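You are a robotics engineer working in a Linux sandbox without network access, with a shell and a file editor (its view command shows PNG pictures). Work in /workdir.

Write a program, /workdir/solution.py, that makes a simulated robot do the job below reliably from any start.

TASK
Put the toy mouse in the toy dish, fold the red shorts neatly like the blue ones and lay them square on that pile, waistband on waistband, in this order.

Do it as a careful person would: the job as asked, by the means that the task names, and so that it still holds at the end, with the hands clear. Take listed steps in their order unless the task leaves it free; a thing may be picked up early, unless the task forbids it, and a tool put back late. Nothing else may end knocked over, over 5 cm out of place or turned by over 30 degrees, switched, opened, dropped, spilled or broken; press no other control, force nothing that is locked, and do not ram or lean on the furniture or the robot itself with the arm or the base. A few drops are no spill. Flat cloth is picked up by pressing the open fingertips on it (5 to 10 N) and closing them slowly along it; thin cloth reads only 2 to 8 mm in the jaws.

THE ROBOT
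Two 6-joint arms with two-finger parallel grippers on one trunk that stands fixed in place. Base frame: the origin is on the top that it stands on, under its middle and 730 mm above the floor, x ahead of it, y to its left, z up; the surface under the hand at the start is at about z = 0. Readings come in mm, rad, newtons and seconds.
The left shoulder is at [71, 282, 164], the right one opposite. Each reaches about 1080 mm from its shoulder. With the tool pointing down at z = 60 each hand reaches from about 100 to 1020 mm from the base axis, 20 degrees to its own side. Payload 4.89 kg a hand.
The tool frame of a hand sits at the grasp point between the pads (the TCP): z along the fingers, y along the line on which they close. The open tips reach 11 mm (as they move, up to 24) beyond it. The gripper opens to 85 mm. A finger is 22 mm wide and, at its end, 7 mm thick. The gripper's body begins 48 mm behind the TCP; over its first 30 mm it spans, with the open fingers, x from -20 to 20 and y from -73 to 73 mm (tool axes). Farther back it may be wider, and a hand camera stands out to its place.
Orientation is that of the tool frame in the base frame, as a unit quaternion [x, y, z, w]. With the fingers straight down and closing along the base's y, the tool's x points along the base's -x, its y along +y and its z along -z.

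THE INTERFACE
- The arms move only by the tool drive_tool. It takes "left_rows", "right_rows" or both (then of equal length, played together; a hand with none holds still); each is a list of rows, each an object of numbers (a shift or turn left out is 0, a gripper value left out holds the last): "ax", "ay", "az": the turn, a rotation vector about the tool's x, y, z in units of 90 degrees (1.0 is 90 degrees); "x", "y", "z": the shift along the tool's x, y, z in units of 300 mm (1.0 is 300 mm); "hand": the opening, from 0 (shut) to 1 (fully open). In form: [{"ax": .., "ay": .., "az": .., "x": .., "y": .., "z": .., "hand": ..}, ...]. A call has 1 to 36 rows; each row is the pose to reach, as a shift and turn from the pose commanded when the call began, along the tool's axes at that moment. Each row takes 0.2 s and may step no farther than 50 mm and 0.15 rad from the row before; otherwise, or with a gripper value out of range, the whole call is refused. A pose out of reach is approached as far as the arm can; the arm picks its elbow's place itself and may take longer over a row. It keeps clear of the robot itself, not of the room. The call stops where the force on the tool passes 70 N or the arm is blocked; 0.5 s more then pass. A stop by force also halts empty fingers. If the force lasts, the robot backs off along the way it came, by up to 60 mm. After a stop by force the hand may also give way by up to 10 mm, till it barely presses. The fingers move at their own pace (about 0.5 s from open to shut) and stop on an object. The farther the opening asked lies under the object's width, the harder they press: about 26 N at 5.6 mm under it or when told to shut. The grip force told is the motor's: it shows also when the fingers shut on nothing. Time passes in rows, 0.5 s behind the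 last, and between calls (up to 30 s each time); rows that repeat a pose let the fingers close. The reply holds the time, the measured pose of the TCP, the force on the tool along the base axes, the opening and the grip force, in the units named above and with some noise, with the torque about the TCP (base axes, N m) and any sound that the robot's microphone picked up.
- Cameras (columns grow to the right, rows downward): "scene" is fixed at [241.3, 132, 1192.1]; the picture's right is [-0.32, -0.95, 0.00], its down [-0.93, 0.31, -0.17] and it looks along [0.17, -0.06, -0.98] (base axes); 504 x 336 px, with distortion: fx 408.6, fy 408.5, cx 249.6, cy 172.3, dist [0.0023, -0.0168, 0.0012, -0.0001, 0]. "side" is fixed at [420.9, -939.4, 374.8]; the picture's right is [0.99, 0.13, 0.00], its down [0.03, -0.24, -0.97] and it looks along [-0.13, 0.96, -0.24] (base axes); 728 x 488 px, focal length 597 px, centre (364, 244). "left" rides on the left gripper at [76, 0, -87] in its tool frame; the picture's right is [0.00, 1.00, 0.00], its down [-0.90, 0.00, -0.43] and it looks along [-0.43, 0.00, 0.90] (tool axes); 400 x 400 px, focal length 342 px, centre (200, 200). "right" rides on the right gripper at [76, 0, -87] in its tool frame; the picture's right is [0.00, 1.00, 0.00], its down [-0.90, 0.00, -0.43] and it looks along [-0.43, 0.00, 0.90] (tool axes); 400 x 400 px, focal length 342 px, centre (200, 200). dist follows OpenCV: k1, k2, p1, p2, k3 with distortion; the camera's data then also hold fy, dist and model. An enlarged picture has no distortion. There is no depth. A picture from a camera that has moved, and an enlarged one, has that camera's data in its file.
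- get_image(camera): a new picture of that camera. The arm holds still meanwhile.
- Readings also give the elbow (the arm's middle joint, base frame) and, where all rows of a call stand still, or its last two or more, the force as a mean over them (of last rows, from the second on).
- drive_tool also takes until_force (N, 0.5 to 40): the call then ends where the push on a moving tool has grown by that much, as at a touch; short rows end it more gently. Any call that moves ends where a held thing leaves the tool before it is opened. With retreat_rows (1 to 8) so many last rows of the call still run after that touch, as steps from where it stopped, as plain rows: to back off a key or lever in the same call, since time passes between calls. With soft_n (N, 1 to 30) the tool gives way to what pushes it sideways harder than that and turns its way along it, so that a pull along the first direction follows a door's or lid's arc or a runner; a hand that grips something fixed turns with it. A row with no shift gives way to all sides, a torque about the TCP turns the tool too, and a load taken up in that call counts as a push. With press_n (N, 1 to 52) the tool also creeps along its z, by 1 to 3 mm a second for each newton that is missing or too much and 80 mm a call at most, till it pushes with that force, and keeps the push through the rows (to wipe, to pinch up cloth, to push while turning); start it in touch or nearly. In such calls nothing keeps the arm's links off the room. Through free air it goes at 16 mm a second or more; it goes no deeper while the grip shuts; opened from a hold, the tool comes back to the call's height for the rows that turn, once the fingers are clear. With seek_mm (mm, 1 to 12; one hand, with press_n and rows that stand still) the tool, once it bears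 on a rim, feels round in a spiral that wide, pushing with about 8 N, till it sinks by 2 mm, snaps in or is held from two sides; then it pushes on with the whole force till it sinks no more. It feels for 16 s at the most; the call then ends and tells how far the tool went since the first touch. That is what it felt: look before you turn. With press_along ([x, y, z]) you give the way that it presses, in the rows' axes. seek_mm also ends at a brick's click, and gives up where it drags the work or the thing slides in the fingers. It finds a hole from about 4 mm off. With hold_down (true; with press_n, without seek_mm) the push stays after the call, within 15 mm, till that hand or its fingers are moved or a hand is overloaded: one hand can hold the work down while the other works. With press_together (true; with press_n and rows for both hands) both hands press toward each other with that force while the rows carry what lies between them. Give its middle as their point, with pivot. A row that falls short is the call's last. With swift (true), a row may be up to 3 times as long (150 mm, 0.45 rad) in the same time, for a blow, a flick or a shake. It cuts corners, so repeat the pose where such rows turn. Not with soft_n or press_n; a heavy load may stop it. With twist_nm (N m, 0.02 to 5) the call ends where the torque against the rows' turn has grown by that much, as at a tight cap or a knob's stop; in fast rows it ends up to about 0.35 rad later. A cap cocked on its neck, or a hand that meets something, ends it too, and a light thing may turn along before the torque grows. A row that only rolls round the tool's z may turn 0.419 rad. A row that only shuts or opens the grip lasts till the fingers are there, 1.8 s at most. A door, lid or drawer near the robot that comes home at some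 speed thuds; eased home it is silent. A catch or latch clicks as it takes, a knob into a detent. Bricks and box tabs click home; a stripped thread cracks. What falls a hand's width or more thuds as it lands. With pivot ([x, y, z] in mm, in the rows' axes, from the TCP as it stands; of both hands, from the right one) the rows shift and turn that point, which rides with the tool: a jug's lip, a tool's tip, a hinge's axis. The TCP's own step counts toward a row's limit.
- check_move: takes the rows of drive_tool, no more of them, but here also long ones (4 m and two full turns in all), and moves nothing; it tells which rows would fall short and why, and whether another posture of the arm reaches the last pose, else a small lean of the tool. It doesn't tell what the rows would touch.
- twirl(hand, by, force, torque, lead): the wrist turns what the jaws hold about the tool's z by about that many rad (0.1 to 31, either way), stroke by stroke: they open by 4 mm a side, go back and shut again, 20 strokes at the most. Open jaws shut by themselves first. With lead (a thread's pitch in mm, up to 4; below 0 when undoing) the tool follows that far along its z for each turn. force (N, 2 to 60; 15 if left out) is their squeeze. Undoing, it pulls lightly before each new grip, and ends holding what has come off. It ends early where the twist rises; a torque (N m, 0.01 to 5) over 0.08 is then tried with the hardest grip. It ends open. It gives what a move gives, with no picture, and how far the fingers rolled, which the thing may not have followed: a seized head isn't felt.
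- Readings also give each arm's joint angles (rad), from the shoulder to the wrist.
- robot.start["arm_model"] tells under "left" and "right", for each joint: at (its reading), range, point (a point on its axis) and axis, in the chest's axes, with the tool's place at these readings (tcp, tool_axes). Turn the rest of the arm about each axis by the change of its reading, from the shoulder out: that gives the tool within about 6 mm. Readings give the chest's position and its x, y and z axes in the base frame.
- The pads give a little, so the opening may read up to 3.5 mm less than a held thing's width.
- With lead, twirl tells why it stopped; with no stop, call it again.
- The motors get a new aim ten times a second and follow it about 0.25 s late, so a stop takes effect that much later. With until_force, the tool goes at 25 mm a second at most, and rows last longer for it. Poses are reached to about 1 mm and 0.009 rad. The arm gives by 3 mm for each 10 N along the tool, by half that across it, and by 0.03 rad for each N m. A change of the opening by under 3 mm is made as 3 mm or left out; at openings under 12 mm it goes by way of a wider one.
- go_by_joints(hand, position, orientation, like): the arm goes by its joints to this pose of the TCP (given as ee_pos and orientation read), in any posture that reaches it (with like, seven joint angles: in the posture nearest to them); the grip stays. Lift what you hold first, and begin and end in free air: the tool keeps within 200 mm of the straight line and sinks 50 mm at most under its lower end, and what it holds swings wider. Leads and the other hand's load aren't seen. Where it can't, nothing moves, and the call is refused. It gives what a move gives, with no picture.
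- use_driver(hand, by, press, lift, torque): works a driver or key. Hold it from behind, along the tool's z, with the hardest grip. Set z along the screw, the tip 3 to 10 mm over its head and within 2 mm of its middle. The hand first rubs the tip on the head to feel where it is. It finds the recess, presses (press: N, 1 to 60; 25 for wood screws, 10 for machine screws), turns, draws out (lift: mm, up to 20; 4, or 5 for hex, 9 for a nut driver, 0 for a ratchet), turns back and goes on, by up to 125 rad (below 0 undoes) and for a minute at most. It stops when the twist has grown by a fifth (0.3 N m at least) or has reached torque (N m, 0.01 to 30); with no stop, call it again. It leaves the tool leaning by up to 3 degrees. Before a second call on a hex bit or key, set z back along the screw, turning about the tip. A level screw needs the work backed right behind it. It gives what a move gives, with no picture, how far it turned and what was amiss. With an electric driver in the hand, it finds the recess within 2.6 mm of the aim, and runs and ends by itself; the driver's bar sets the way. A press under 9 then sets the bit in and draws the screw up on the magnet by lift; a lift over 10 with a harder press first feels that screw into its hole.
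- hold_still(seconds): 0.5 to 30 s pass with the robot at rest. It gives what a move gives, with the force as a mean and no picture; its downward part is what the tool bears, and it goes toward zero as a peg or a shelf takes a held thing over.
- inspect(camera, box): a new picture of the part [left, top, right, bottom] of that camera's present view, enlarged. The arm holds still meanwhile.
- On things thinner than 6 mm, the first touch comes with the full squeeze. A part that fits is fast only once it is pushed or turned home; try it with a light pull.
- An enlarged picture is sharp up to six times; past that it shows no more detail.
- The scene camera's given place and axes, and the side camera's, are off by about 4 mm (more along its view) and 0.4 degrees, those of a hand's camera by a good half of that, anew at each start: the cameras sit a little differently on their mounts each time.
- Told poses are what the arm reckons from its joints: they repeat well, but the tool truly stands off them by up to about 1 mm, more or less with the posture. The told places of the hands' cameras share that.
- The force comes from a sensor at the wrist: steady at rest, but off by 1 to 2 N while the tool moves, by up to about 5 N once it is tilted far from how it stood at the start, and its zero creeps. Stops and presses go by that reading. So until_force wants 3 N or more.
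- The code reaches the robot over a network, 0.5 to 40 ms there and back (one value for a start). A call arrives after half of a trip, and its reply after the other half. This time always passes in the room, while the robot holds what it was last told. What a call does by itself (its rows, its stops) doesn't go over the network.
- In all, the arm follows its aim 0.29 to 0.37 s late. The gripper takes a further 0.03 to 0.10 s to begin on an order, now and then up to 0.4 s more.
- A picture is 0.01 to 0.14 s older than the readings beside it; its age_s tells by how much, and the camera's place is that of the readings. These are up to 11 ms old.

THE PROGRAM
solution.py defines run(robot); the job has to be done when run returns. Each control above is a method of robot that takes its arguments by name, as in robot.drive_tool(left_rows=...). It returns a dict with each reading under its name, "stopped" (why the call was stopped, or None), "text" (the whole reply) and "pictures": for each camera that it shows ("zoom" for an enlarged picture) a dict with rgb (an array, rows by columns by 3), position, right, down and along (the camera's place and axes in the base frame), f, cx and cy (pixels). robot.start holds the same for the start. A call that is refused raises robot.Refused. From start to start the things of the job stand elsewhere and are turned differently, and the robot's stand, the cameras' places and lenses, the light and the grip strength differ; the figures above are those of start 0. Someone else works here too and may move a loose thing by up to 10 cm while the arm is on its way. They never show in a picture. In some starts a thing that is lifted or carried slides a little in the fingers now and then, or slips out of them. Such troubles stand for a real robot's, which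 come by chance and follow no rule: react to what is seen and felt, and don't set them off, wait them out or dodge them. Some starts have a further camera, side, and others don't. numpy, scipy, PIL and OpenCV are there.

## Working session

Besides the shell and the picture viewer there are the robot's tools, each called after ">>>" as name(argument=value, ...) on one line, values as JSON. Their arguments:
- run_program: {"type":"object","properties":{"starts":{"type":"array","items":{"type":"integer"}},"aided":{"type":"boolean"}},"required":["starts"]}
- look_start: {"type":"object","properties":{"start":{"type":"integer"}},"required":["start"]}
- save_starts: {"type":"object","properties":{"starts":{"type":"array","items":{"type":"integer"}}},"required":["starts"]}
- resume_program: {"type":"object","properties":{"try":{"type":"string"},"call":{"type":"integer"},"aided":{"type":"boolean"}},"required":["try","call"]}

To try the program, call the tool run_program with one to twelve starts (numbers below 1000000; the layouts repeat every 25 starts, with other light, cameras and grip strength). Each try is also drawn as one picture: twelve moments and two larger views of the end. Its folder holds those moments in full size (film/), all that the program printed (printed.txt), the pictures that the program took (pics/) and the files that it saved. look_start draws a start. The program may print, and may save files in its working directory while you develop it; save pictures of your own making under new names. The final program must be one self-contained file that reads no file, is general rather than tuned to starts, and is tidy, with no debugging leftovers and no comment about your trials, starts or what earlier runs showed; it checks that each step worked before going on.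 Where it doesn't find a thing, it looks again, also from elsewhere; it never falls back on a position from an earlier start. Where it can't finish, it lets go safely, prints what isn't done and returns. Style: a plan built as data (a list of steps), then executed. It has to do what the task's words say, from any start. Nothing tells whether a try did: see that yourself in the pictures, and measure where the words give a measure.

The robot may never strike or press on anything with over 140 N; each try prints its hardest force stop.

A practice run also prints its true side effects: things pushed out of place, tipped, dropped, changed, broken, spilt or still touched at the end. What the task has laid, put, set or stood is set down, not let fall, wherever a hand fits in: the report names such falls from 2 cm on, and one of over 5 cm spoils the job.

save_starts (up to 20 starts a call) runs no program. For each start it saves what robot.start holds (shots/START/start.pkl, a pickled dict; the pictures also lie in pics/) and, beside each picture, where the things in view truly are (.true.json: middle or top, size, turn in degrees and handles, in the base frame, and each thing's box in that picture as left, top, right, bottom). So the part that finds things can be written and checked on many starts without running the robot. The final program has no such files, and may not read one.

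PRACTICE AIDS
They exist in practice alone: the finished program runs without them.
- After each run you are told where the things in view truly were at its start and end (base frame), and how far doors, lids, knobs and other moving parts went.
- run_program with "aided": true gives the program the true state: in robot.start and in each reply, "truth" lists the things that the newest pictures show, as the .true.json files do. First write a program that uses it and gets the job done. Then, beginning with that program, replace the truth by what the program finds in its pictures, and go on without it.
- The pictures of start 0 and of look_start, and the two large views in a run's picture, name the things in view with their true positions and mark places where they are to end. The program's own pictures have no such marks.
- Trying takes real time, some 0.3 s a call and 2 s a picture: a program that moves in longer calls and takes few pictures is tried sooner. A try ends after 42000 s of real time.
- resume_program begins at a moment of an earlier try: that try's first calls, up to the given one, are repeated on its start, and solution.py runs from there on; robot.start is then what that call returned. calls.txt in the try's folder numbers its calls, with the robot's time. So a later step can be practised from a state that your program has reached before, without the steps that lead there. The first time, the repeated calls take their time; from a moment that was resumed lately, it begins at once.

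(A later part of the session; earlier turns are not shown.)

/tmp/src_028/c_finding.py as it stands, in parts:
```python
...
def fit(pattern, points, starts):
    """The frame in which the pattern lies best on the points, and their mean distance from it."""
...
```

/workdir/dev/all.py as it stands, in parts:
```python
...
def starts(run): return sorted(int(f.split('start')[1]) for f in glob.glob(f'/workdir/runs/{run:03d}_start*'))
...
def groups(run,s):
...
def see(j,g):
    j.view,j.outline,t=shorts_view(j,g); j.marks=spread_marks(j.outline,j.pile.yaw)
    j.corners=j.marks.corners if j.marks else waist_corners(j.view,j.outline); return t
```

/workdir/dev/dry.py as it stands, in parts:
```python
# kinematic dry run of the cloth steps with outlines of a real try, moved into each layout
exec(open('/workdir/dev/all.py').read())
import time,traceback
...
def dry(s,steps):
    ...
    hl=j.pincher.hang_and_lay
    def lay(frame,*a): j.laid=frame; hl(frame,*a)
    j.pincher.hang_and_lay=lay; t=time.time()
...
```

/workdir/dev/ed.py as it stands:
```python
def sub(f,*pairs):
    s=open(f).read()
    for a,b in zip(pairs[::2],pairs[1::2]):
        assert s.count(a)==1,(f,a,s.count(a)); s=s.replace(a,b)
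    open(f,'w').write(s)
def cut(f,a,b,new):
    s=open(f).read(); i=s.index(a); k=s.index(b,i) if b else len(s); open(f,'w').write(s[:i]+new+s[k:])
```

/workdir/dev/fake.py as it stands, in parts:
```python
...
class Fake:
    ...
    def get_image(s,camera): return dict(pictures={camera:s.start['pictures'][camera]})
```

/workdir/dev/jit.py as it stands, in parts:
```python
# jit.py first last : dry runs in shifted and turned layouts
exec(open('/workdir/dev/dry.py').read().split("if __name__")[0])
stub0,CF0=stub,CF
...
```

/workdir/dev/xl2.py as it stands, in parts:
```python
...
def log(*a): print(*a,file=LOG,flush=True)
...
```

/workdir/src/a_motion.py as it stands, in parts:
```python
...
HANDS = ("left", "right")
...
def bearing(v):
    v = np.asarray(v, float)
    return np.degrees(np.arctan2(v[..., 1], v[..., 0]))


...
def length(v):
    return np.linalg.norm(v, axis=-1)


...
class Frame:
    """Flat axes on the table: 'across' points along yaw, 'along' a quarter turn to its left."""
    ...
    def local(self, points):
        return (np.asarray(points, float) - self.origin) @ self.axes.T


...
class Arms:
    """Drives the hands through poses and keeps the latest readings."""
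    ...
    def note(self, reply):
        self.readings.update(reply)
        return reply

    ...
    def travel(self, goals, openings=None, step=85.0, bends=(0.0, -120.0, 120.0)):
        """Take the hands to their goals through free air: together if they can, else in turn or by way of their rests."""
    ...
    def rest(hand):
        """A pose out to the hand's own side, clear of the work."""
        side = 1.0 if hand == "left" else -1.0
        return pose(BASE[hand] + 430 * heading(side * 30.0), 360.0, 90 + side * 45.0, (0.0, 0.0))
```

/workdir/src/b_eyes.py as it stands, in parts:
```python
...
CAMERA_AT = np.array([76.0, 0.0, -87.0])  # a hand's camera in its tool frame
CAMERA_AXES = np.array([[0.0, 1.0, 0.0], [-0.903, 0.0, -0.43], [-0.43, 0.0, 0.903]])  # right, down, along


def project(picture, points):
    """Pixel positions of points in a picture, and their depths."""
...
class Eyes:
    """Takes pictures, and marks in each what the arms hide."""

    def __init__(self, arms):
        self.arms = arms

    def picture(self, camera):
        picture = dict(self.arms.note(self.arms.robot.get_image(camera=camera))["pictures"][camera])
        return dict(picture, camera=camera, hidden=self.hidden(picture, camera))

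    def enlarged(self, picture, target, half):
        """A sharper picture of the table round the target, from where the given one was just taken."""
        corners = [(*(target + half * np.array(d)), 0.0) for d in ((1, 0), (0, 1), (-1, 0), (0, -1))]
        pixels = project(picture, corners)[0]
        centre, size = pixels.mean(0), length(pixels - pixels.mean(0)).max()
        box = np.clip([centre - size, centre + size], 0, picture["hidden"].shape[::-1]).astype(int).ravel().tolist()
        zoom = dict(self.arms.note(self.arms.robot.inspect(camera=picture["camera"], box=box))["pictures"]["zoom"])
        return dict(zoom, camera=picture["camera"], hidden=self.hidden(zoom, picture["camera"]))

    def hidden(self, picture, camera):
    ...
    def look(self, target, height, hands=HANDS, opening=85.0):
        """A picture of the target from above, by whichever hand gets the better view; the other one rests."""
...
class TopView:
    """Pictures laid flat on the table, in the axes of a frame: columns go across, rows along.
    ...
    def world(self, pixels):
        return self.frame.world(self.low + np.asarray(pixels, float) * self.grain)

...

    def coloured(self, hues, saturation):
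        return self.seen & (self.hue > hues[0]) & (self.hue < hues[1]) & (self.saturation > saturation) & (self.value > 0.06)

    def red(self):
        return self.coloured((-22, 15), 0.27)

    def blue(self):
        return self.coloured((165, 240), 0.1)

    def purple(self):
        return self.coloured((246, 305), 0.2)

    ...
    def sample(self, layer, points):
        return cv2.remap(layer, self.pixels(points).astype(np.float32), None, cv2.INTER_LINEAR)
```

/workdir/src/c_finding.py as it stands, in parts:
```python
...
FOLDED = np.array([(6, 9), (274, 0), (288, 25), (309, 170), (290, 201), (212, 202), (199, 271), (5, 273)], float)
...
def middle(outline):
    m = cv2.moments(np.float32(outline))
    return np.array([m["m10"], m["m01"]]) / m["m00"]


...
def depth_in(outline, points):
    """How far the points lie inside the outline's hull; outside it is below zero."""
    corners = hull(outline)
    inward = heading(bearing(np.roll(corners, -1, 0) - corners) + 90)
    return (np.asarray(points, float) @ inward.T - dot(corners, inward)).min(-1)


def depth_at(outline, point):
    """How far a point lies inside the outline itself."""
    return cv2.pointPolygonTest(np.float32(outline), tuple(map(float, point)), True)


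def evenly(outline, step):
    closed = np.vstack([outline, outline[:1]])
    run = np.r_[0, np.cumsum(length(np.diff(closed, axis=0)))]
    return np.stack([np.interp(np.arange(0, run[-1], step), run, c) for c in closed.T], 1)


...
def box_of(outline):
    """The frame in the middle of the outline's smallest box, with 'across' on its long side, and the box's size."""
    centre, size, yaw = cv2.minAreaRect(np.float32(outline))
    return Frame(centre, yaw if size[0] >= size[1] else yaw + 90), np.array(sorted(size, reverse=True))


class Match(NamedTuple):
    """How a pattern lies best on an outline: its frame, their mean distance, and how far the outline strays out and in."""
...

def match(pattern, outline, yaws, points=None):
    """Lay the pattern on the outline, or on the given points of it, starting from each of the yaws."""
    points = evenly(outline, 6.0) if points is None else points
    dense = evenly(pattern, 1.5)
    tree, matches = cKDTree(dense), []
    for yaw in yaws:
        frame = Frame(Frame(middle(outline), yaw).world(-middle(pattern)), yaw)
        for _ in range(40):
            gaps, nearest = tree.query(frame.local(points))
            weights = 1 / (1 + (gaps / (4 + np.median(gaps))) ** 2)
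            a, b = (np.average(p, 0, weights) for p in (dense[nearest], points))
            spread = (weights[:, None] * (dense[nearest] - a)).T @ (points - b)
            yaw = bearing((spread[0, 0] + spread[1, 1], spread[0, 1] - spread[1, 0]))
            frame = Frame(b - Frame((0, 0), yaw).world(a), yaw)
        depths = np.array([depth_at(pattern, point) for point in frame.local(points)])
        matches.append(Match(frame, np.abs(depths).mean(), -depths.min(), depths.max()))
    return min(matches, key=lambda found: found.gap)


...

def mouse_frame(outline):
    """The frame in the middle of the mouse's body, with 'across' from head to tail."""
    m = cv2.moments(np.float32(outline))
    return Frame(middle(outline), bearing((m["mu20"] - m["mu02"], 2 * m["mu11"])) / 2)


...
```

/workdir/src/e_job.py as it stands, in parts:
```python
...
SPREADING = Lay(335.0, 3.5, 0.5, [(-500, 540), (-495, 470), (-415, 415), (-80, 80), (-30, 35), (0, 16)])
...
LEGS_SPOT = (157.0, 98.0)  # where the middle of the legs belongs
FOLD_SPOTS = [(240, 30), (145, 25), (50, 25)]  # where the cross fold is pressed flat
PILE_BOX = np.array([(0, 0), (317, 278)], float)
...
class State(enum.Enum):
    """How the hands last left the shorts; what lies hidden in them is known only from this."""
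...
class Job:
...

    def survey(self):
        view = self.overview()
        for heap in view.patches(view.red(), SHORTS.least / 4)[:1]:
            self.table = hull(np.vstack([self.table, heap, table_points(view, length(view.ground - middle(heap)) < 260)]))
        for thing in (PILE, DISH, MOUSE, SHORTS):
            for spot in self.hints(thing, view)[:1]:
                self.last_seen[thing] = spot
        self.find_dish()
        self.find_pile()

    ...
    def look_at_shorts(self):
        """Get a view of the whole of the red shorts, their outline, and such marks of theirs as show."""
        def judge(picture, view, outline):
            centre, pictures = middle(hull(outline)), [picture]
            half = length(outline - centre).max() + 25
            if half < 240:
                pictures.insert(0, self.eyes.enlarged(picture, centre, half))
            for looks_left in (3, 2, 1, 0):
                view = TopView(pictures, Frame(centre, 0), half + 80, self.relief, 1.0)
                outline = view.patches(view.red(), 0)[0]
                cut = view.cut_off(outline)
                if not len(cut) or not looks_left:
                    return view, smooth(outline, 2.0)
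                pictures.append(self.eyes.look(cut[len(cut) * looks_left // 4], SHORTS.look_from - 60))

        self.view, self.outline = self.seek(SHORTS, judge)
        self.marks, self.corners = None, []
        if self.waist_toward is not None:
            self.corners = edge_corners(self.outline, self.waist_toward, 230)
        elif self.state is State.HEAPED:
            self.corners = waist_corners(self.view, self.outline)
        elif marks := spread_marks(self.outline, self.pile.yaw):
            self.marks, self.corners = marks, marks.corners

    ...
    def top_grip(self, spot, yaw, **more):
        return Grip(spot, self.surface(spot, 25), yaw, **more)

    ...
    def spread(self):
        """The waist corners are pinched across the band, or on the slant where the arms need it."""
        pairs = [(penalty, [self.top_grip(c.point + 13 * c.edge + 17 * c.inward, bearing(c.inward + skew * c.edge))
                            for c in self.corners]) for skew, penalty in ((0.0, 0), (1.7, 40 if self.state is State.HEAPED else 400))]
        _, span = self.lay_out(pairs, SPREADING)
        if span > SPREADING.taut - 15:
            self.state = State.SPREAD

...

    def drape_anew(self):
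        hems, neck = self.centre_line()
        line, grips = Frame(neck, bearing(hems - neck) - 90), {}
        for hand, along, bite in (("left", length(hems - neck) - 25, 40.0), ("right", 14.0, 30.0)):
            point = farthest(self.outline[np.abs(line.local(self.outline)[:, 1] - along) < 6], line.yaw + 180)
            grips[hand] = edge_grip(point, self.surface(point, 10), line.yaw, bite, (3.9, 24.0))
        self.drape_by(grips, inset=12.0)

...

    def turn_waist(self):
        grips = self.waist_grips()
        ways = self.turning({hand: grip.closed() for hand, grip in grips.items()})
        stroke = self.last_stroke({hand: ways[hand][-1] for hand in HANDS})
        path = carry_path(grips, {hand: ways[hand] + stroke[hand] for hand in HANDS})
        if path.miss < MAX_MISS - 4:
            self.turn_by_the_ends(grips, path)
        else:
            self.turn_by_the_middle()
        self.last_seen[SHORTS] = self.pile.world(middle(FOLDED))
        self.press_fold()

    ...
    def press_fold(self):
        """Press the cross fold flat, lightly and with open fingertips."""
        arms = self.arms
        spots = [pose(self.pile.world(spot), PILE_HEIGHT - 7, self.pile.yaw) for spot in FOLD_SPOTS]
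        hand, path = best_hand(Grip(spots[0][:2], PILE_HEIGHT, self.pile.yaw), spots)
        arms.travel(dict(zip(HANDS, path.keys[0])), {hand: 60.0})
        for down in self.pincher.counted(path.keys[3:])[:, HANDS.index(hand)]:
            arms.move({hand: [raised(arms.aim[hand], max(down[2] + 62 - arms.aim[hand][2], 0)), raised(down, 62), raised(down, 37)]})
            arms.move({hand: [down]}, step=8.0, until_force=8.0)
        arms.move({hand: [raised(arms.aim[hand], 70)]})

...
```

View /workdir/v/a.png

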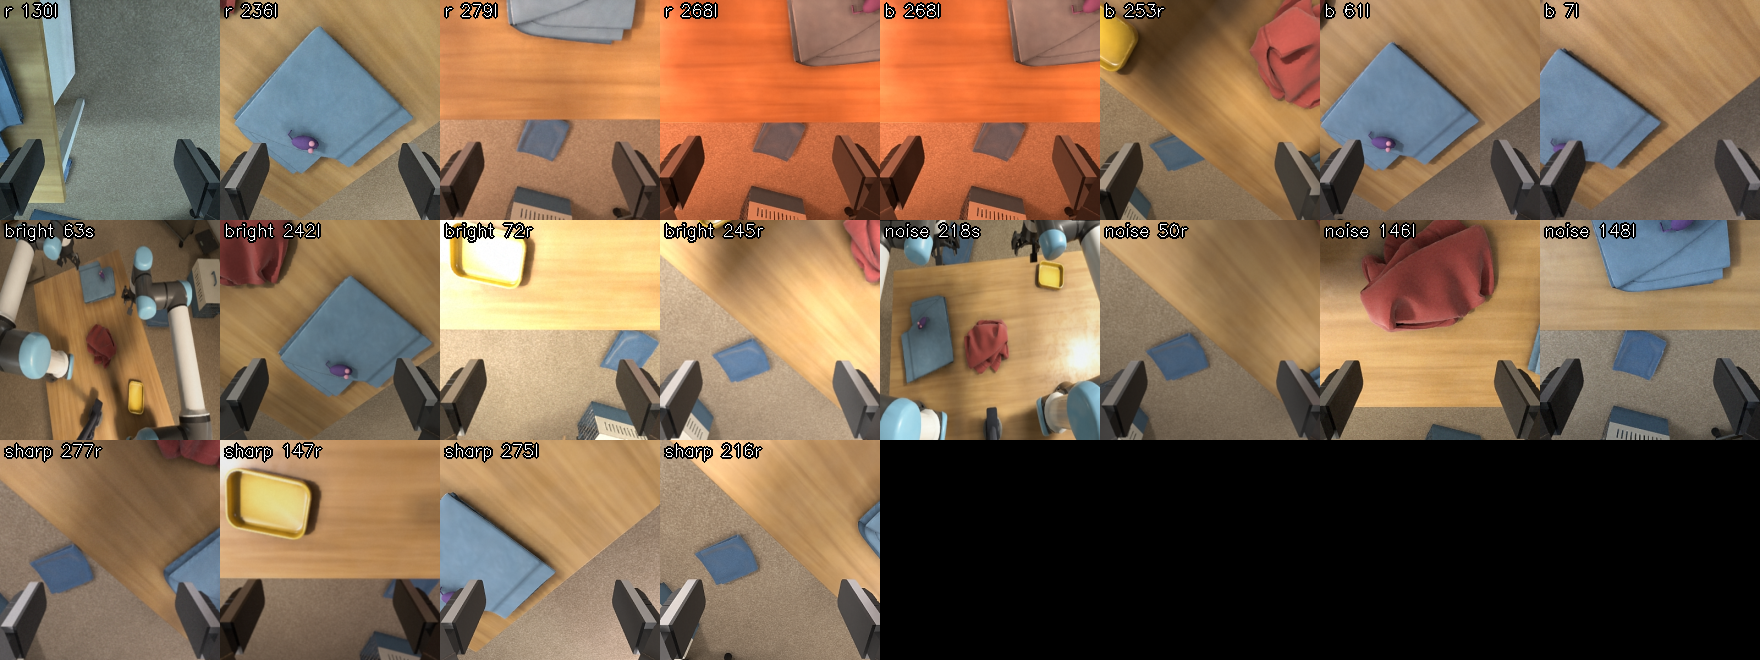

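```bash
cd /workdir && python3 - <<'E'
exec(open('dev/ed.py').read())
sub('src/b_eyes.py',
'''# right, down, along
''','''# right, down, along
WOOD = np.array([1.28, 1.0, 0.67])  # the table's red, green and blue, in parts of its green
FOREGROUND = np.array([250.0, 50.0])  # just ahead of the robot, on the table that it stands on
''',
'''    """Takes pictures, and marks in each what the arms hide."""

    def __init__(self, arms):
        self.arms = arms

    def picture(self, camera):
        picture = dict(self.arms.note(self.arms.robot.get_image(camera=camera))["pictures"][camera])
        return dict(picture, camera=camera, hidden=self.hidden(picture, camera))
''','''    """Takes pictures, frees them of their colour cast and marks in each what the arms hide."""

    def __init__(self, arms):
        self.arms = arms
        self.gains = {}

    def balance(self):
        """Find each camera's colour cast from how the table's wood looks in it."""
        for camera in HANDS + ("scene",):
            if camera == "scene":
                self.arms.travel({hand: Arms.rest(hand) for hand in HANDS})
            picture = self.picture(camera) if camera == "scene" else self.look(FOREGROUND, 520.0, (camera,))
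            self.gains[camera] = WOOD / TopView([picture], Frame(FOREGROUND, 0), 230, 0.0, 5.0).commonest_tint()

    def developed(self, picture, camera):
        rgb = picture["rgb"] * self.gains.get(camera, 1.0)
        rgb = np.where(picture["rgb"] < 250, rgb, np.maximum(rgb, WOOD * rgb[..., 1:2]))  # overexposed: at least as on wood
        return dict(picture, rgb=np.uint8(np.minimum(rgb, 255)), camera=camera, hidden=self.hidden(picture, camera))

    def picture(self, camera):
        return self.developed(self.arms.note(self.arms.robot.get_image(camera=camera))["pictures"][camera], camera)
''',
'''        zoom = dict(self.arms.note(self.arms.robot.inspect(camera=picture["camera"], box=box))["pictures"]["zoom"])
        return dict(zoom, camera=picture["camera"], hidden=self.hidden(zoom, picture["camera"]))
''','''        reply = self.arms.note(self.arms.robot.inspect(camera=picture["camera"], box=box))
        return self.developed(reply["pictures"]["zoom"], picture["camera"])
''',
'''    def coloured(self, hues''','''    def commonest_tint(self):
        """The colour of most that is seen, in parts of its green."""
        colours = self.rgb[self.seen & (self.rgb.max(-1) < 0.98) & (self.rgb.min(-1) > 0.05)]
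        tints = np.log(colours / colours[:, 1:2])
        tint = np.median(tints, 0)
        for _ in range(3):
            tint = np.median(tints[np.argsort(length(tints - tint))[:len(tints) // 2]], 0)
        return np.exp(tint)

    def coloured(self, hues''',
'(165, 240)','(165, 234)','(246, 305)','(238, 305)')
f='src/c_finding.py'
cut(f,'def match(pattern','def mouse_frame','''def fit(pattern, points, frame):
    """Slide the pattern from a frame onto points of its outline."""
    dense = evenly(pattern, 1.5)
    tree = cKDTree(dense)
    for _ in range(40):
        gaps, nearest = tree.query(frame.local(points))
        weights = 1 / (1 + (gaps / (4 + np.median(gaps))) ** 2)
        a, b = (np.average(p, 0, weights) for p in (dense[nearest], points))
        spread = (weights[:, None] * (dense[nearest] - a)).T @ (points - b)
        yaw = bearing((spread[0, 0] + spread[1, 1], spread[0, 1] - spread[1, 0]))
        frame = Frame(b - Frame((0, 0), yaw).world(a), yaw)
    depths = np.array([depth_at(pattern, point) for point in frame.local(points)])
    return Match(frame, np.abs(depths).mean(), -depths.min(), depths.max())


def match(pattern, outline, yaws, points=None):
    """Lay the pattern on the outline, or on the given points of it, starting from each of the yaws."""
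    points = evenly(outline, 6.0) if points is None else points
    frames = [Frame(Frame(middle(outline), yaw).world(-middle(pattern)), yaw) for yaw in yaws]
    return min((fit(pattern, points, frame) for frame in frames), key=lambda found: found.gap)


def bare_edge(view, outlines):
    """Points of the outlines where they end in plain sight, and not at the red shorts."""
    covered = cv2.dilate((view.red() | ~view.seen).astype(np.uint8), np.ones((13, 13), np.uint8))
    points = np.vstack([evenly(outline, 5.0) for outline in outlines])
    return points[view.sample(covered, points[None])[0] == 0]


def pile_frame(view, outline):
    """The frame of the pile with this outline, or None if what shows of it has not the shape of folded shorts."""
    points = bare_edge(view, [outline])
    if len(points) < 0.55 * len(evenly(outline, 5.0)):
        return None
    found = match(FOLDED, outline, box_of(outline)[0].yaw + np.arange(0, 360, 90), points)
    return found.frame if found.gap < 6.5 else None


def followed_pile(view, frame):
    """The pile's frame, moved if what shows of its edge beside the red shorts has plainly shifted."""
    known = frame.world(FOLDED)
    patches = [patch for patch in view.patches(view.blue(), 1000) if depth_in(known, patch).min() > -50]
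    if patches and len(points := bare_edge(view, patches)) > 55:
        found = fit(FOLDED, points, frame)
        if found.gap < 3.5 and length(found.frame.world(FOLDED) - known).mean() > 9:
            return found.frame
    return frame


''')
f='src/e_job.py'
sub(f,'''    def survey(self):
''','''    def survey(self):
        self.eyes.balance()
''',
'''        if self.waist_toward is not None:
            self.corners''','''        if self.state is State.HALVED:
            self.pile = followed_pile(self.view, self.pile)
        elif self.waist_toward is not None:
            self.corners''',
'line.yaw, bite, (3.9, 24.0))','line.yaw, bite, (least, 24.0))',
'for hand, along, bite in (("left", length(hems - neck) - 25, 40.0), ("right", 14.0, 30.0)):','for hand, along, bite, least in (("left", length(hems - neck) - 25, 40.0, 3.2), ("right", 14.0, 30.0, 3.9)):',
'''        pairs = [(penalty, [self.top_grip(c.point + 13 * c.edge + 17 * c.inward, bearing(c.inward + skew * c.edge))
                            for c in self.corners]) for skew, penalty in ((0.0, 0), (1.7, 40 if self.state is State.HEAPED else 400))]
''','''        pairs = [((25 if self.state is State.HEAPED else 250) * sum(skews),
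                  [self.top_grip(c.point + 13 * c.edge + 17 * c.inward, bearing(c.inward + skew * c.edge))
                   for c, skew in zip(self.corners, skews)]) for skews in itertools.product((0.0, 1.7), repeat=2)]
''',
'span > SPREADING.taut - 15','span > SPREADING.taut - 7',
'FOLD_SPOTS = [(240, 30), (145, 25), (50, 25)]  # where the cross fold is pressed flat','FOLD_SPOTS = [(240, 30), (145, 25), (50, 25), (60, 243), (140, 243)]  # where the folded shorts are pressed flat',
'"""Press the cross fold flat,','"""Press the cross fold and the waistband flat,')
sub('dev/dry.py','j.laid=frame; hl(frame,*a)','j.laid=frame; return hl(frame,*a)')
E
cat > /tmp/t.py <<'E'
exec(open('/workdir/dev/all.py').read())
for run in (57,53,56):
  for s in starts(run):
    j,G=groups(run,s); out=[]
    for g in G:
        if g[0] not in('drape','drape_anew','turn_waist'): continue
        see(j,g[1]); v=j.view; known=j.pile.world(FOLDED)
        patches=[p for p in v.patches(v.blue(),1000) if depth_in(known,p).min()>-50]
        pts=bare_edge(v,patches) if patches else []
        if len(pts)>20:
            f=fit(FOLDED,pts,j.pile); out.append('%s n%d gap%.1f d%.0f %s %.1f'%(g[0][:4],len(pts),f.gap,length(f.frame.world(FOLDED)-known).mean(),(j.pile.local(f.frame.world((150,130)))-(150,130)).round(),f.frame.yaw-j.pile.yaw))
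        else: out.append(g[0][:4]+' n%d'%len(pts))
        if g[0]!='turn_waist': out[-1]+=' rmax %.0f'%j.pile.local(j.outline)[:,0].max()
    print(run,s,' | '.join(out))
E
python3 /tmp/t.py; python3 dev/dry.py 21 3
```

```text
57 130 
57 131 drap n101 gap0.9 d4 [ 0. -4.] 0.3 rmax 319 | turn n26 gap0.2 d2 [-0.  1.] 0.4
57 132 drap n106 gap0.9 d8 [-7. -3.] 0.3 rmax 325 | turn n54 gap0.4 d8 [-8. -1.] 0.2
57 134 drap n103 gap0.5 d2 [-1. -2.] 0.0 rmax 306 | turn n0
57 135 drap n102 gap0.7 d8 [ 5. -6.] 0.1 rmax 315 | turn n53 gap0.3 d5 [5. 0.] -0.1
57 139 drap n104 gap0.8 d11 [11. -1.] 0.3 rmax 343 | turn n0 | drap n118 gap1.9 d22 [19. -7.] -2.5 rmax 305 | turn n99 gap2.4 d32 [30. -3.] -2.9
57 142 drap n104 gap1.1 d5 [ 4. -4.] 0.5 rmax 313 | turn n0
57 145 drap n104 gap0.6 d2 [ 1. -2.] 0.4 rmax 320 | turn n0
57 146 
57 147 drap n102 gap0.8 d5 [2. 4.] 0.3 rmax 308 | turn n0
57 148 drap n109 gap0.8 d3 [-1. -2.] 0.2 rmax 307 | turn n0
57 149 drap n105 gap1.1 d4 [2. 3.] 0.4 rmax 314 | turn n49 gap1.0 d6 [-2.  6.] -0.5
53 50 drap n106 gap0.8 d3 [-3.  0.] 0.5 rmax 313 | turn n16
53 51 drap n104 gap0.8 d7 [ 5. -4.] 0.3 rmax 317 | turn n0
53 53 drap n102 gap1.0 d6 [ 0. -6.] 0.3 rmax 310 | turn n0
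53 54 drap n76 gap0.8 d7 [ 7. -2.] 0.4 rmax 312 | turn n0
53 59 drap n103 gap1.0 d9 [ 2. -9.] 0.1 rmax 304 | turn n103 gap1.0 d7 [ 4. -6.] 0.2 | turn n24 gap0.4 d4 [-1. -4.] -0.5
53 61 drap n101 gap0.8 d6 [-1. -6.] 0.4 rmax 315 | turn n0
53 63 drap n102 gap1.3 d2 [1. 1.] 0.4 rmax 316 | turn n0
53 64 drap n103 gap0.9 d5 [ 4. -4.] 0.4 rmax 321 | turn n31 gap1.4 d2 [-1.  0.] -0.6
53 65 drap n101 gap1.1 d9 [ 2. -9.] 0.4 rmax 317 | turn n0
53 66 drap n101 gap1.2 d6 [ 6. -1.] 0.5 rmax 320 | turn n0
53 68 drap n108 gap1.1 d4 [ 1. -4.] 0.3 rmax 310 | turn n0
53 72 drap n101 gap1.1 d5 [2. 4.] 0.4 rmax 315 | turn n0
56 70 drap n102 gap1.1 d17 [14. -8.] -1.1 rmax 325 | turn n45 gap1.0 d7 [ 1. -3.] -1.8 | drap n103 gap1.3 d24 [21. -9.] -1.1 rmax 335 | drap n112 gap1.6 d25 [23. -8.] -1.2 rmax 324 | turn n94 gap1.3 d17 [14. -5.] -2.1 | drap n109 gap1.7 d31 [28. -9.] -2.3 rmax 345
setback 170.00000000000003 [  168.7 -1045. ] -30.0
True False
21 w0 | l m0 w0 | lr m8 w9 | l m0 w0 | lr m1 w1 | l m0 w5 | l m0 w0 7s
3 w0 | l m0 w0 | lr m2 w2 | l m0 w0 | lr m1 w1 | lr m3 w3 4s
```

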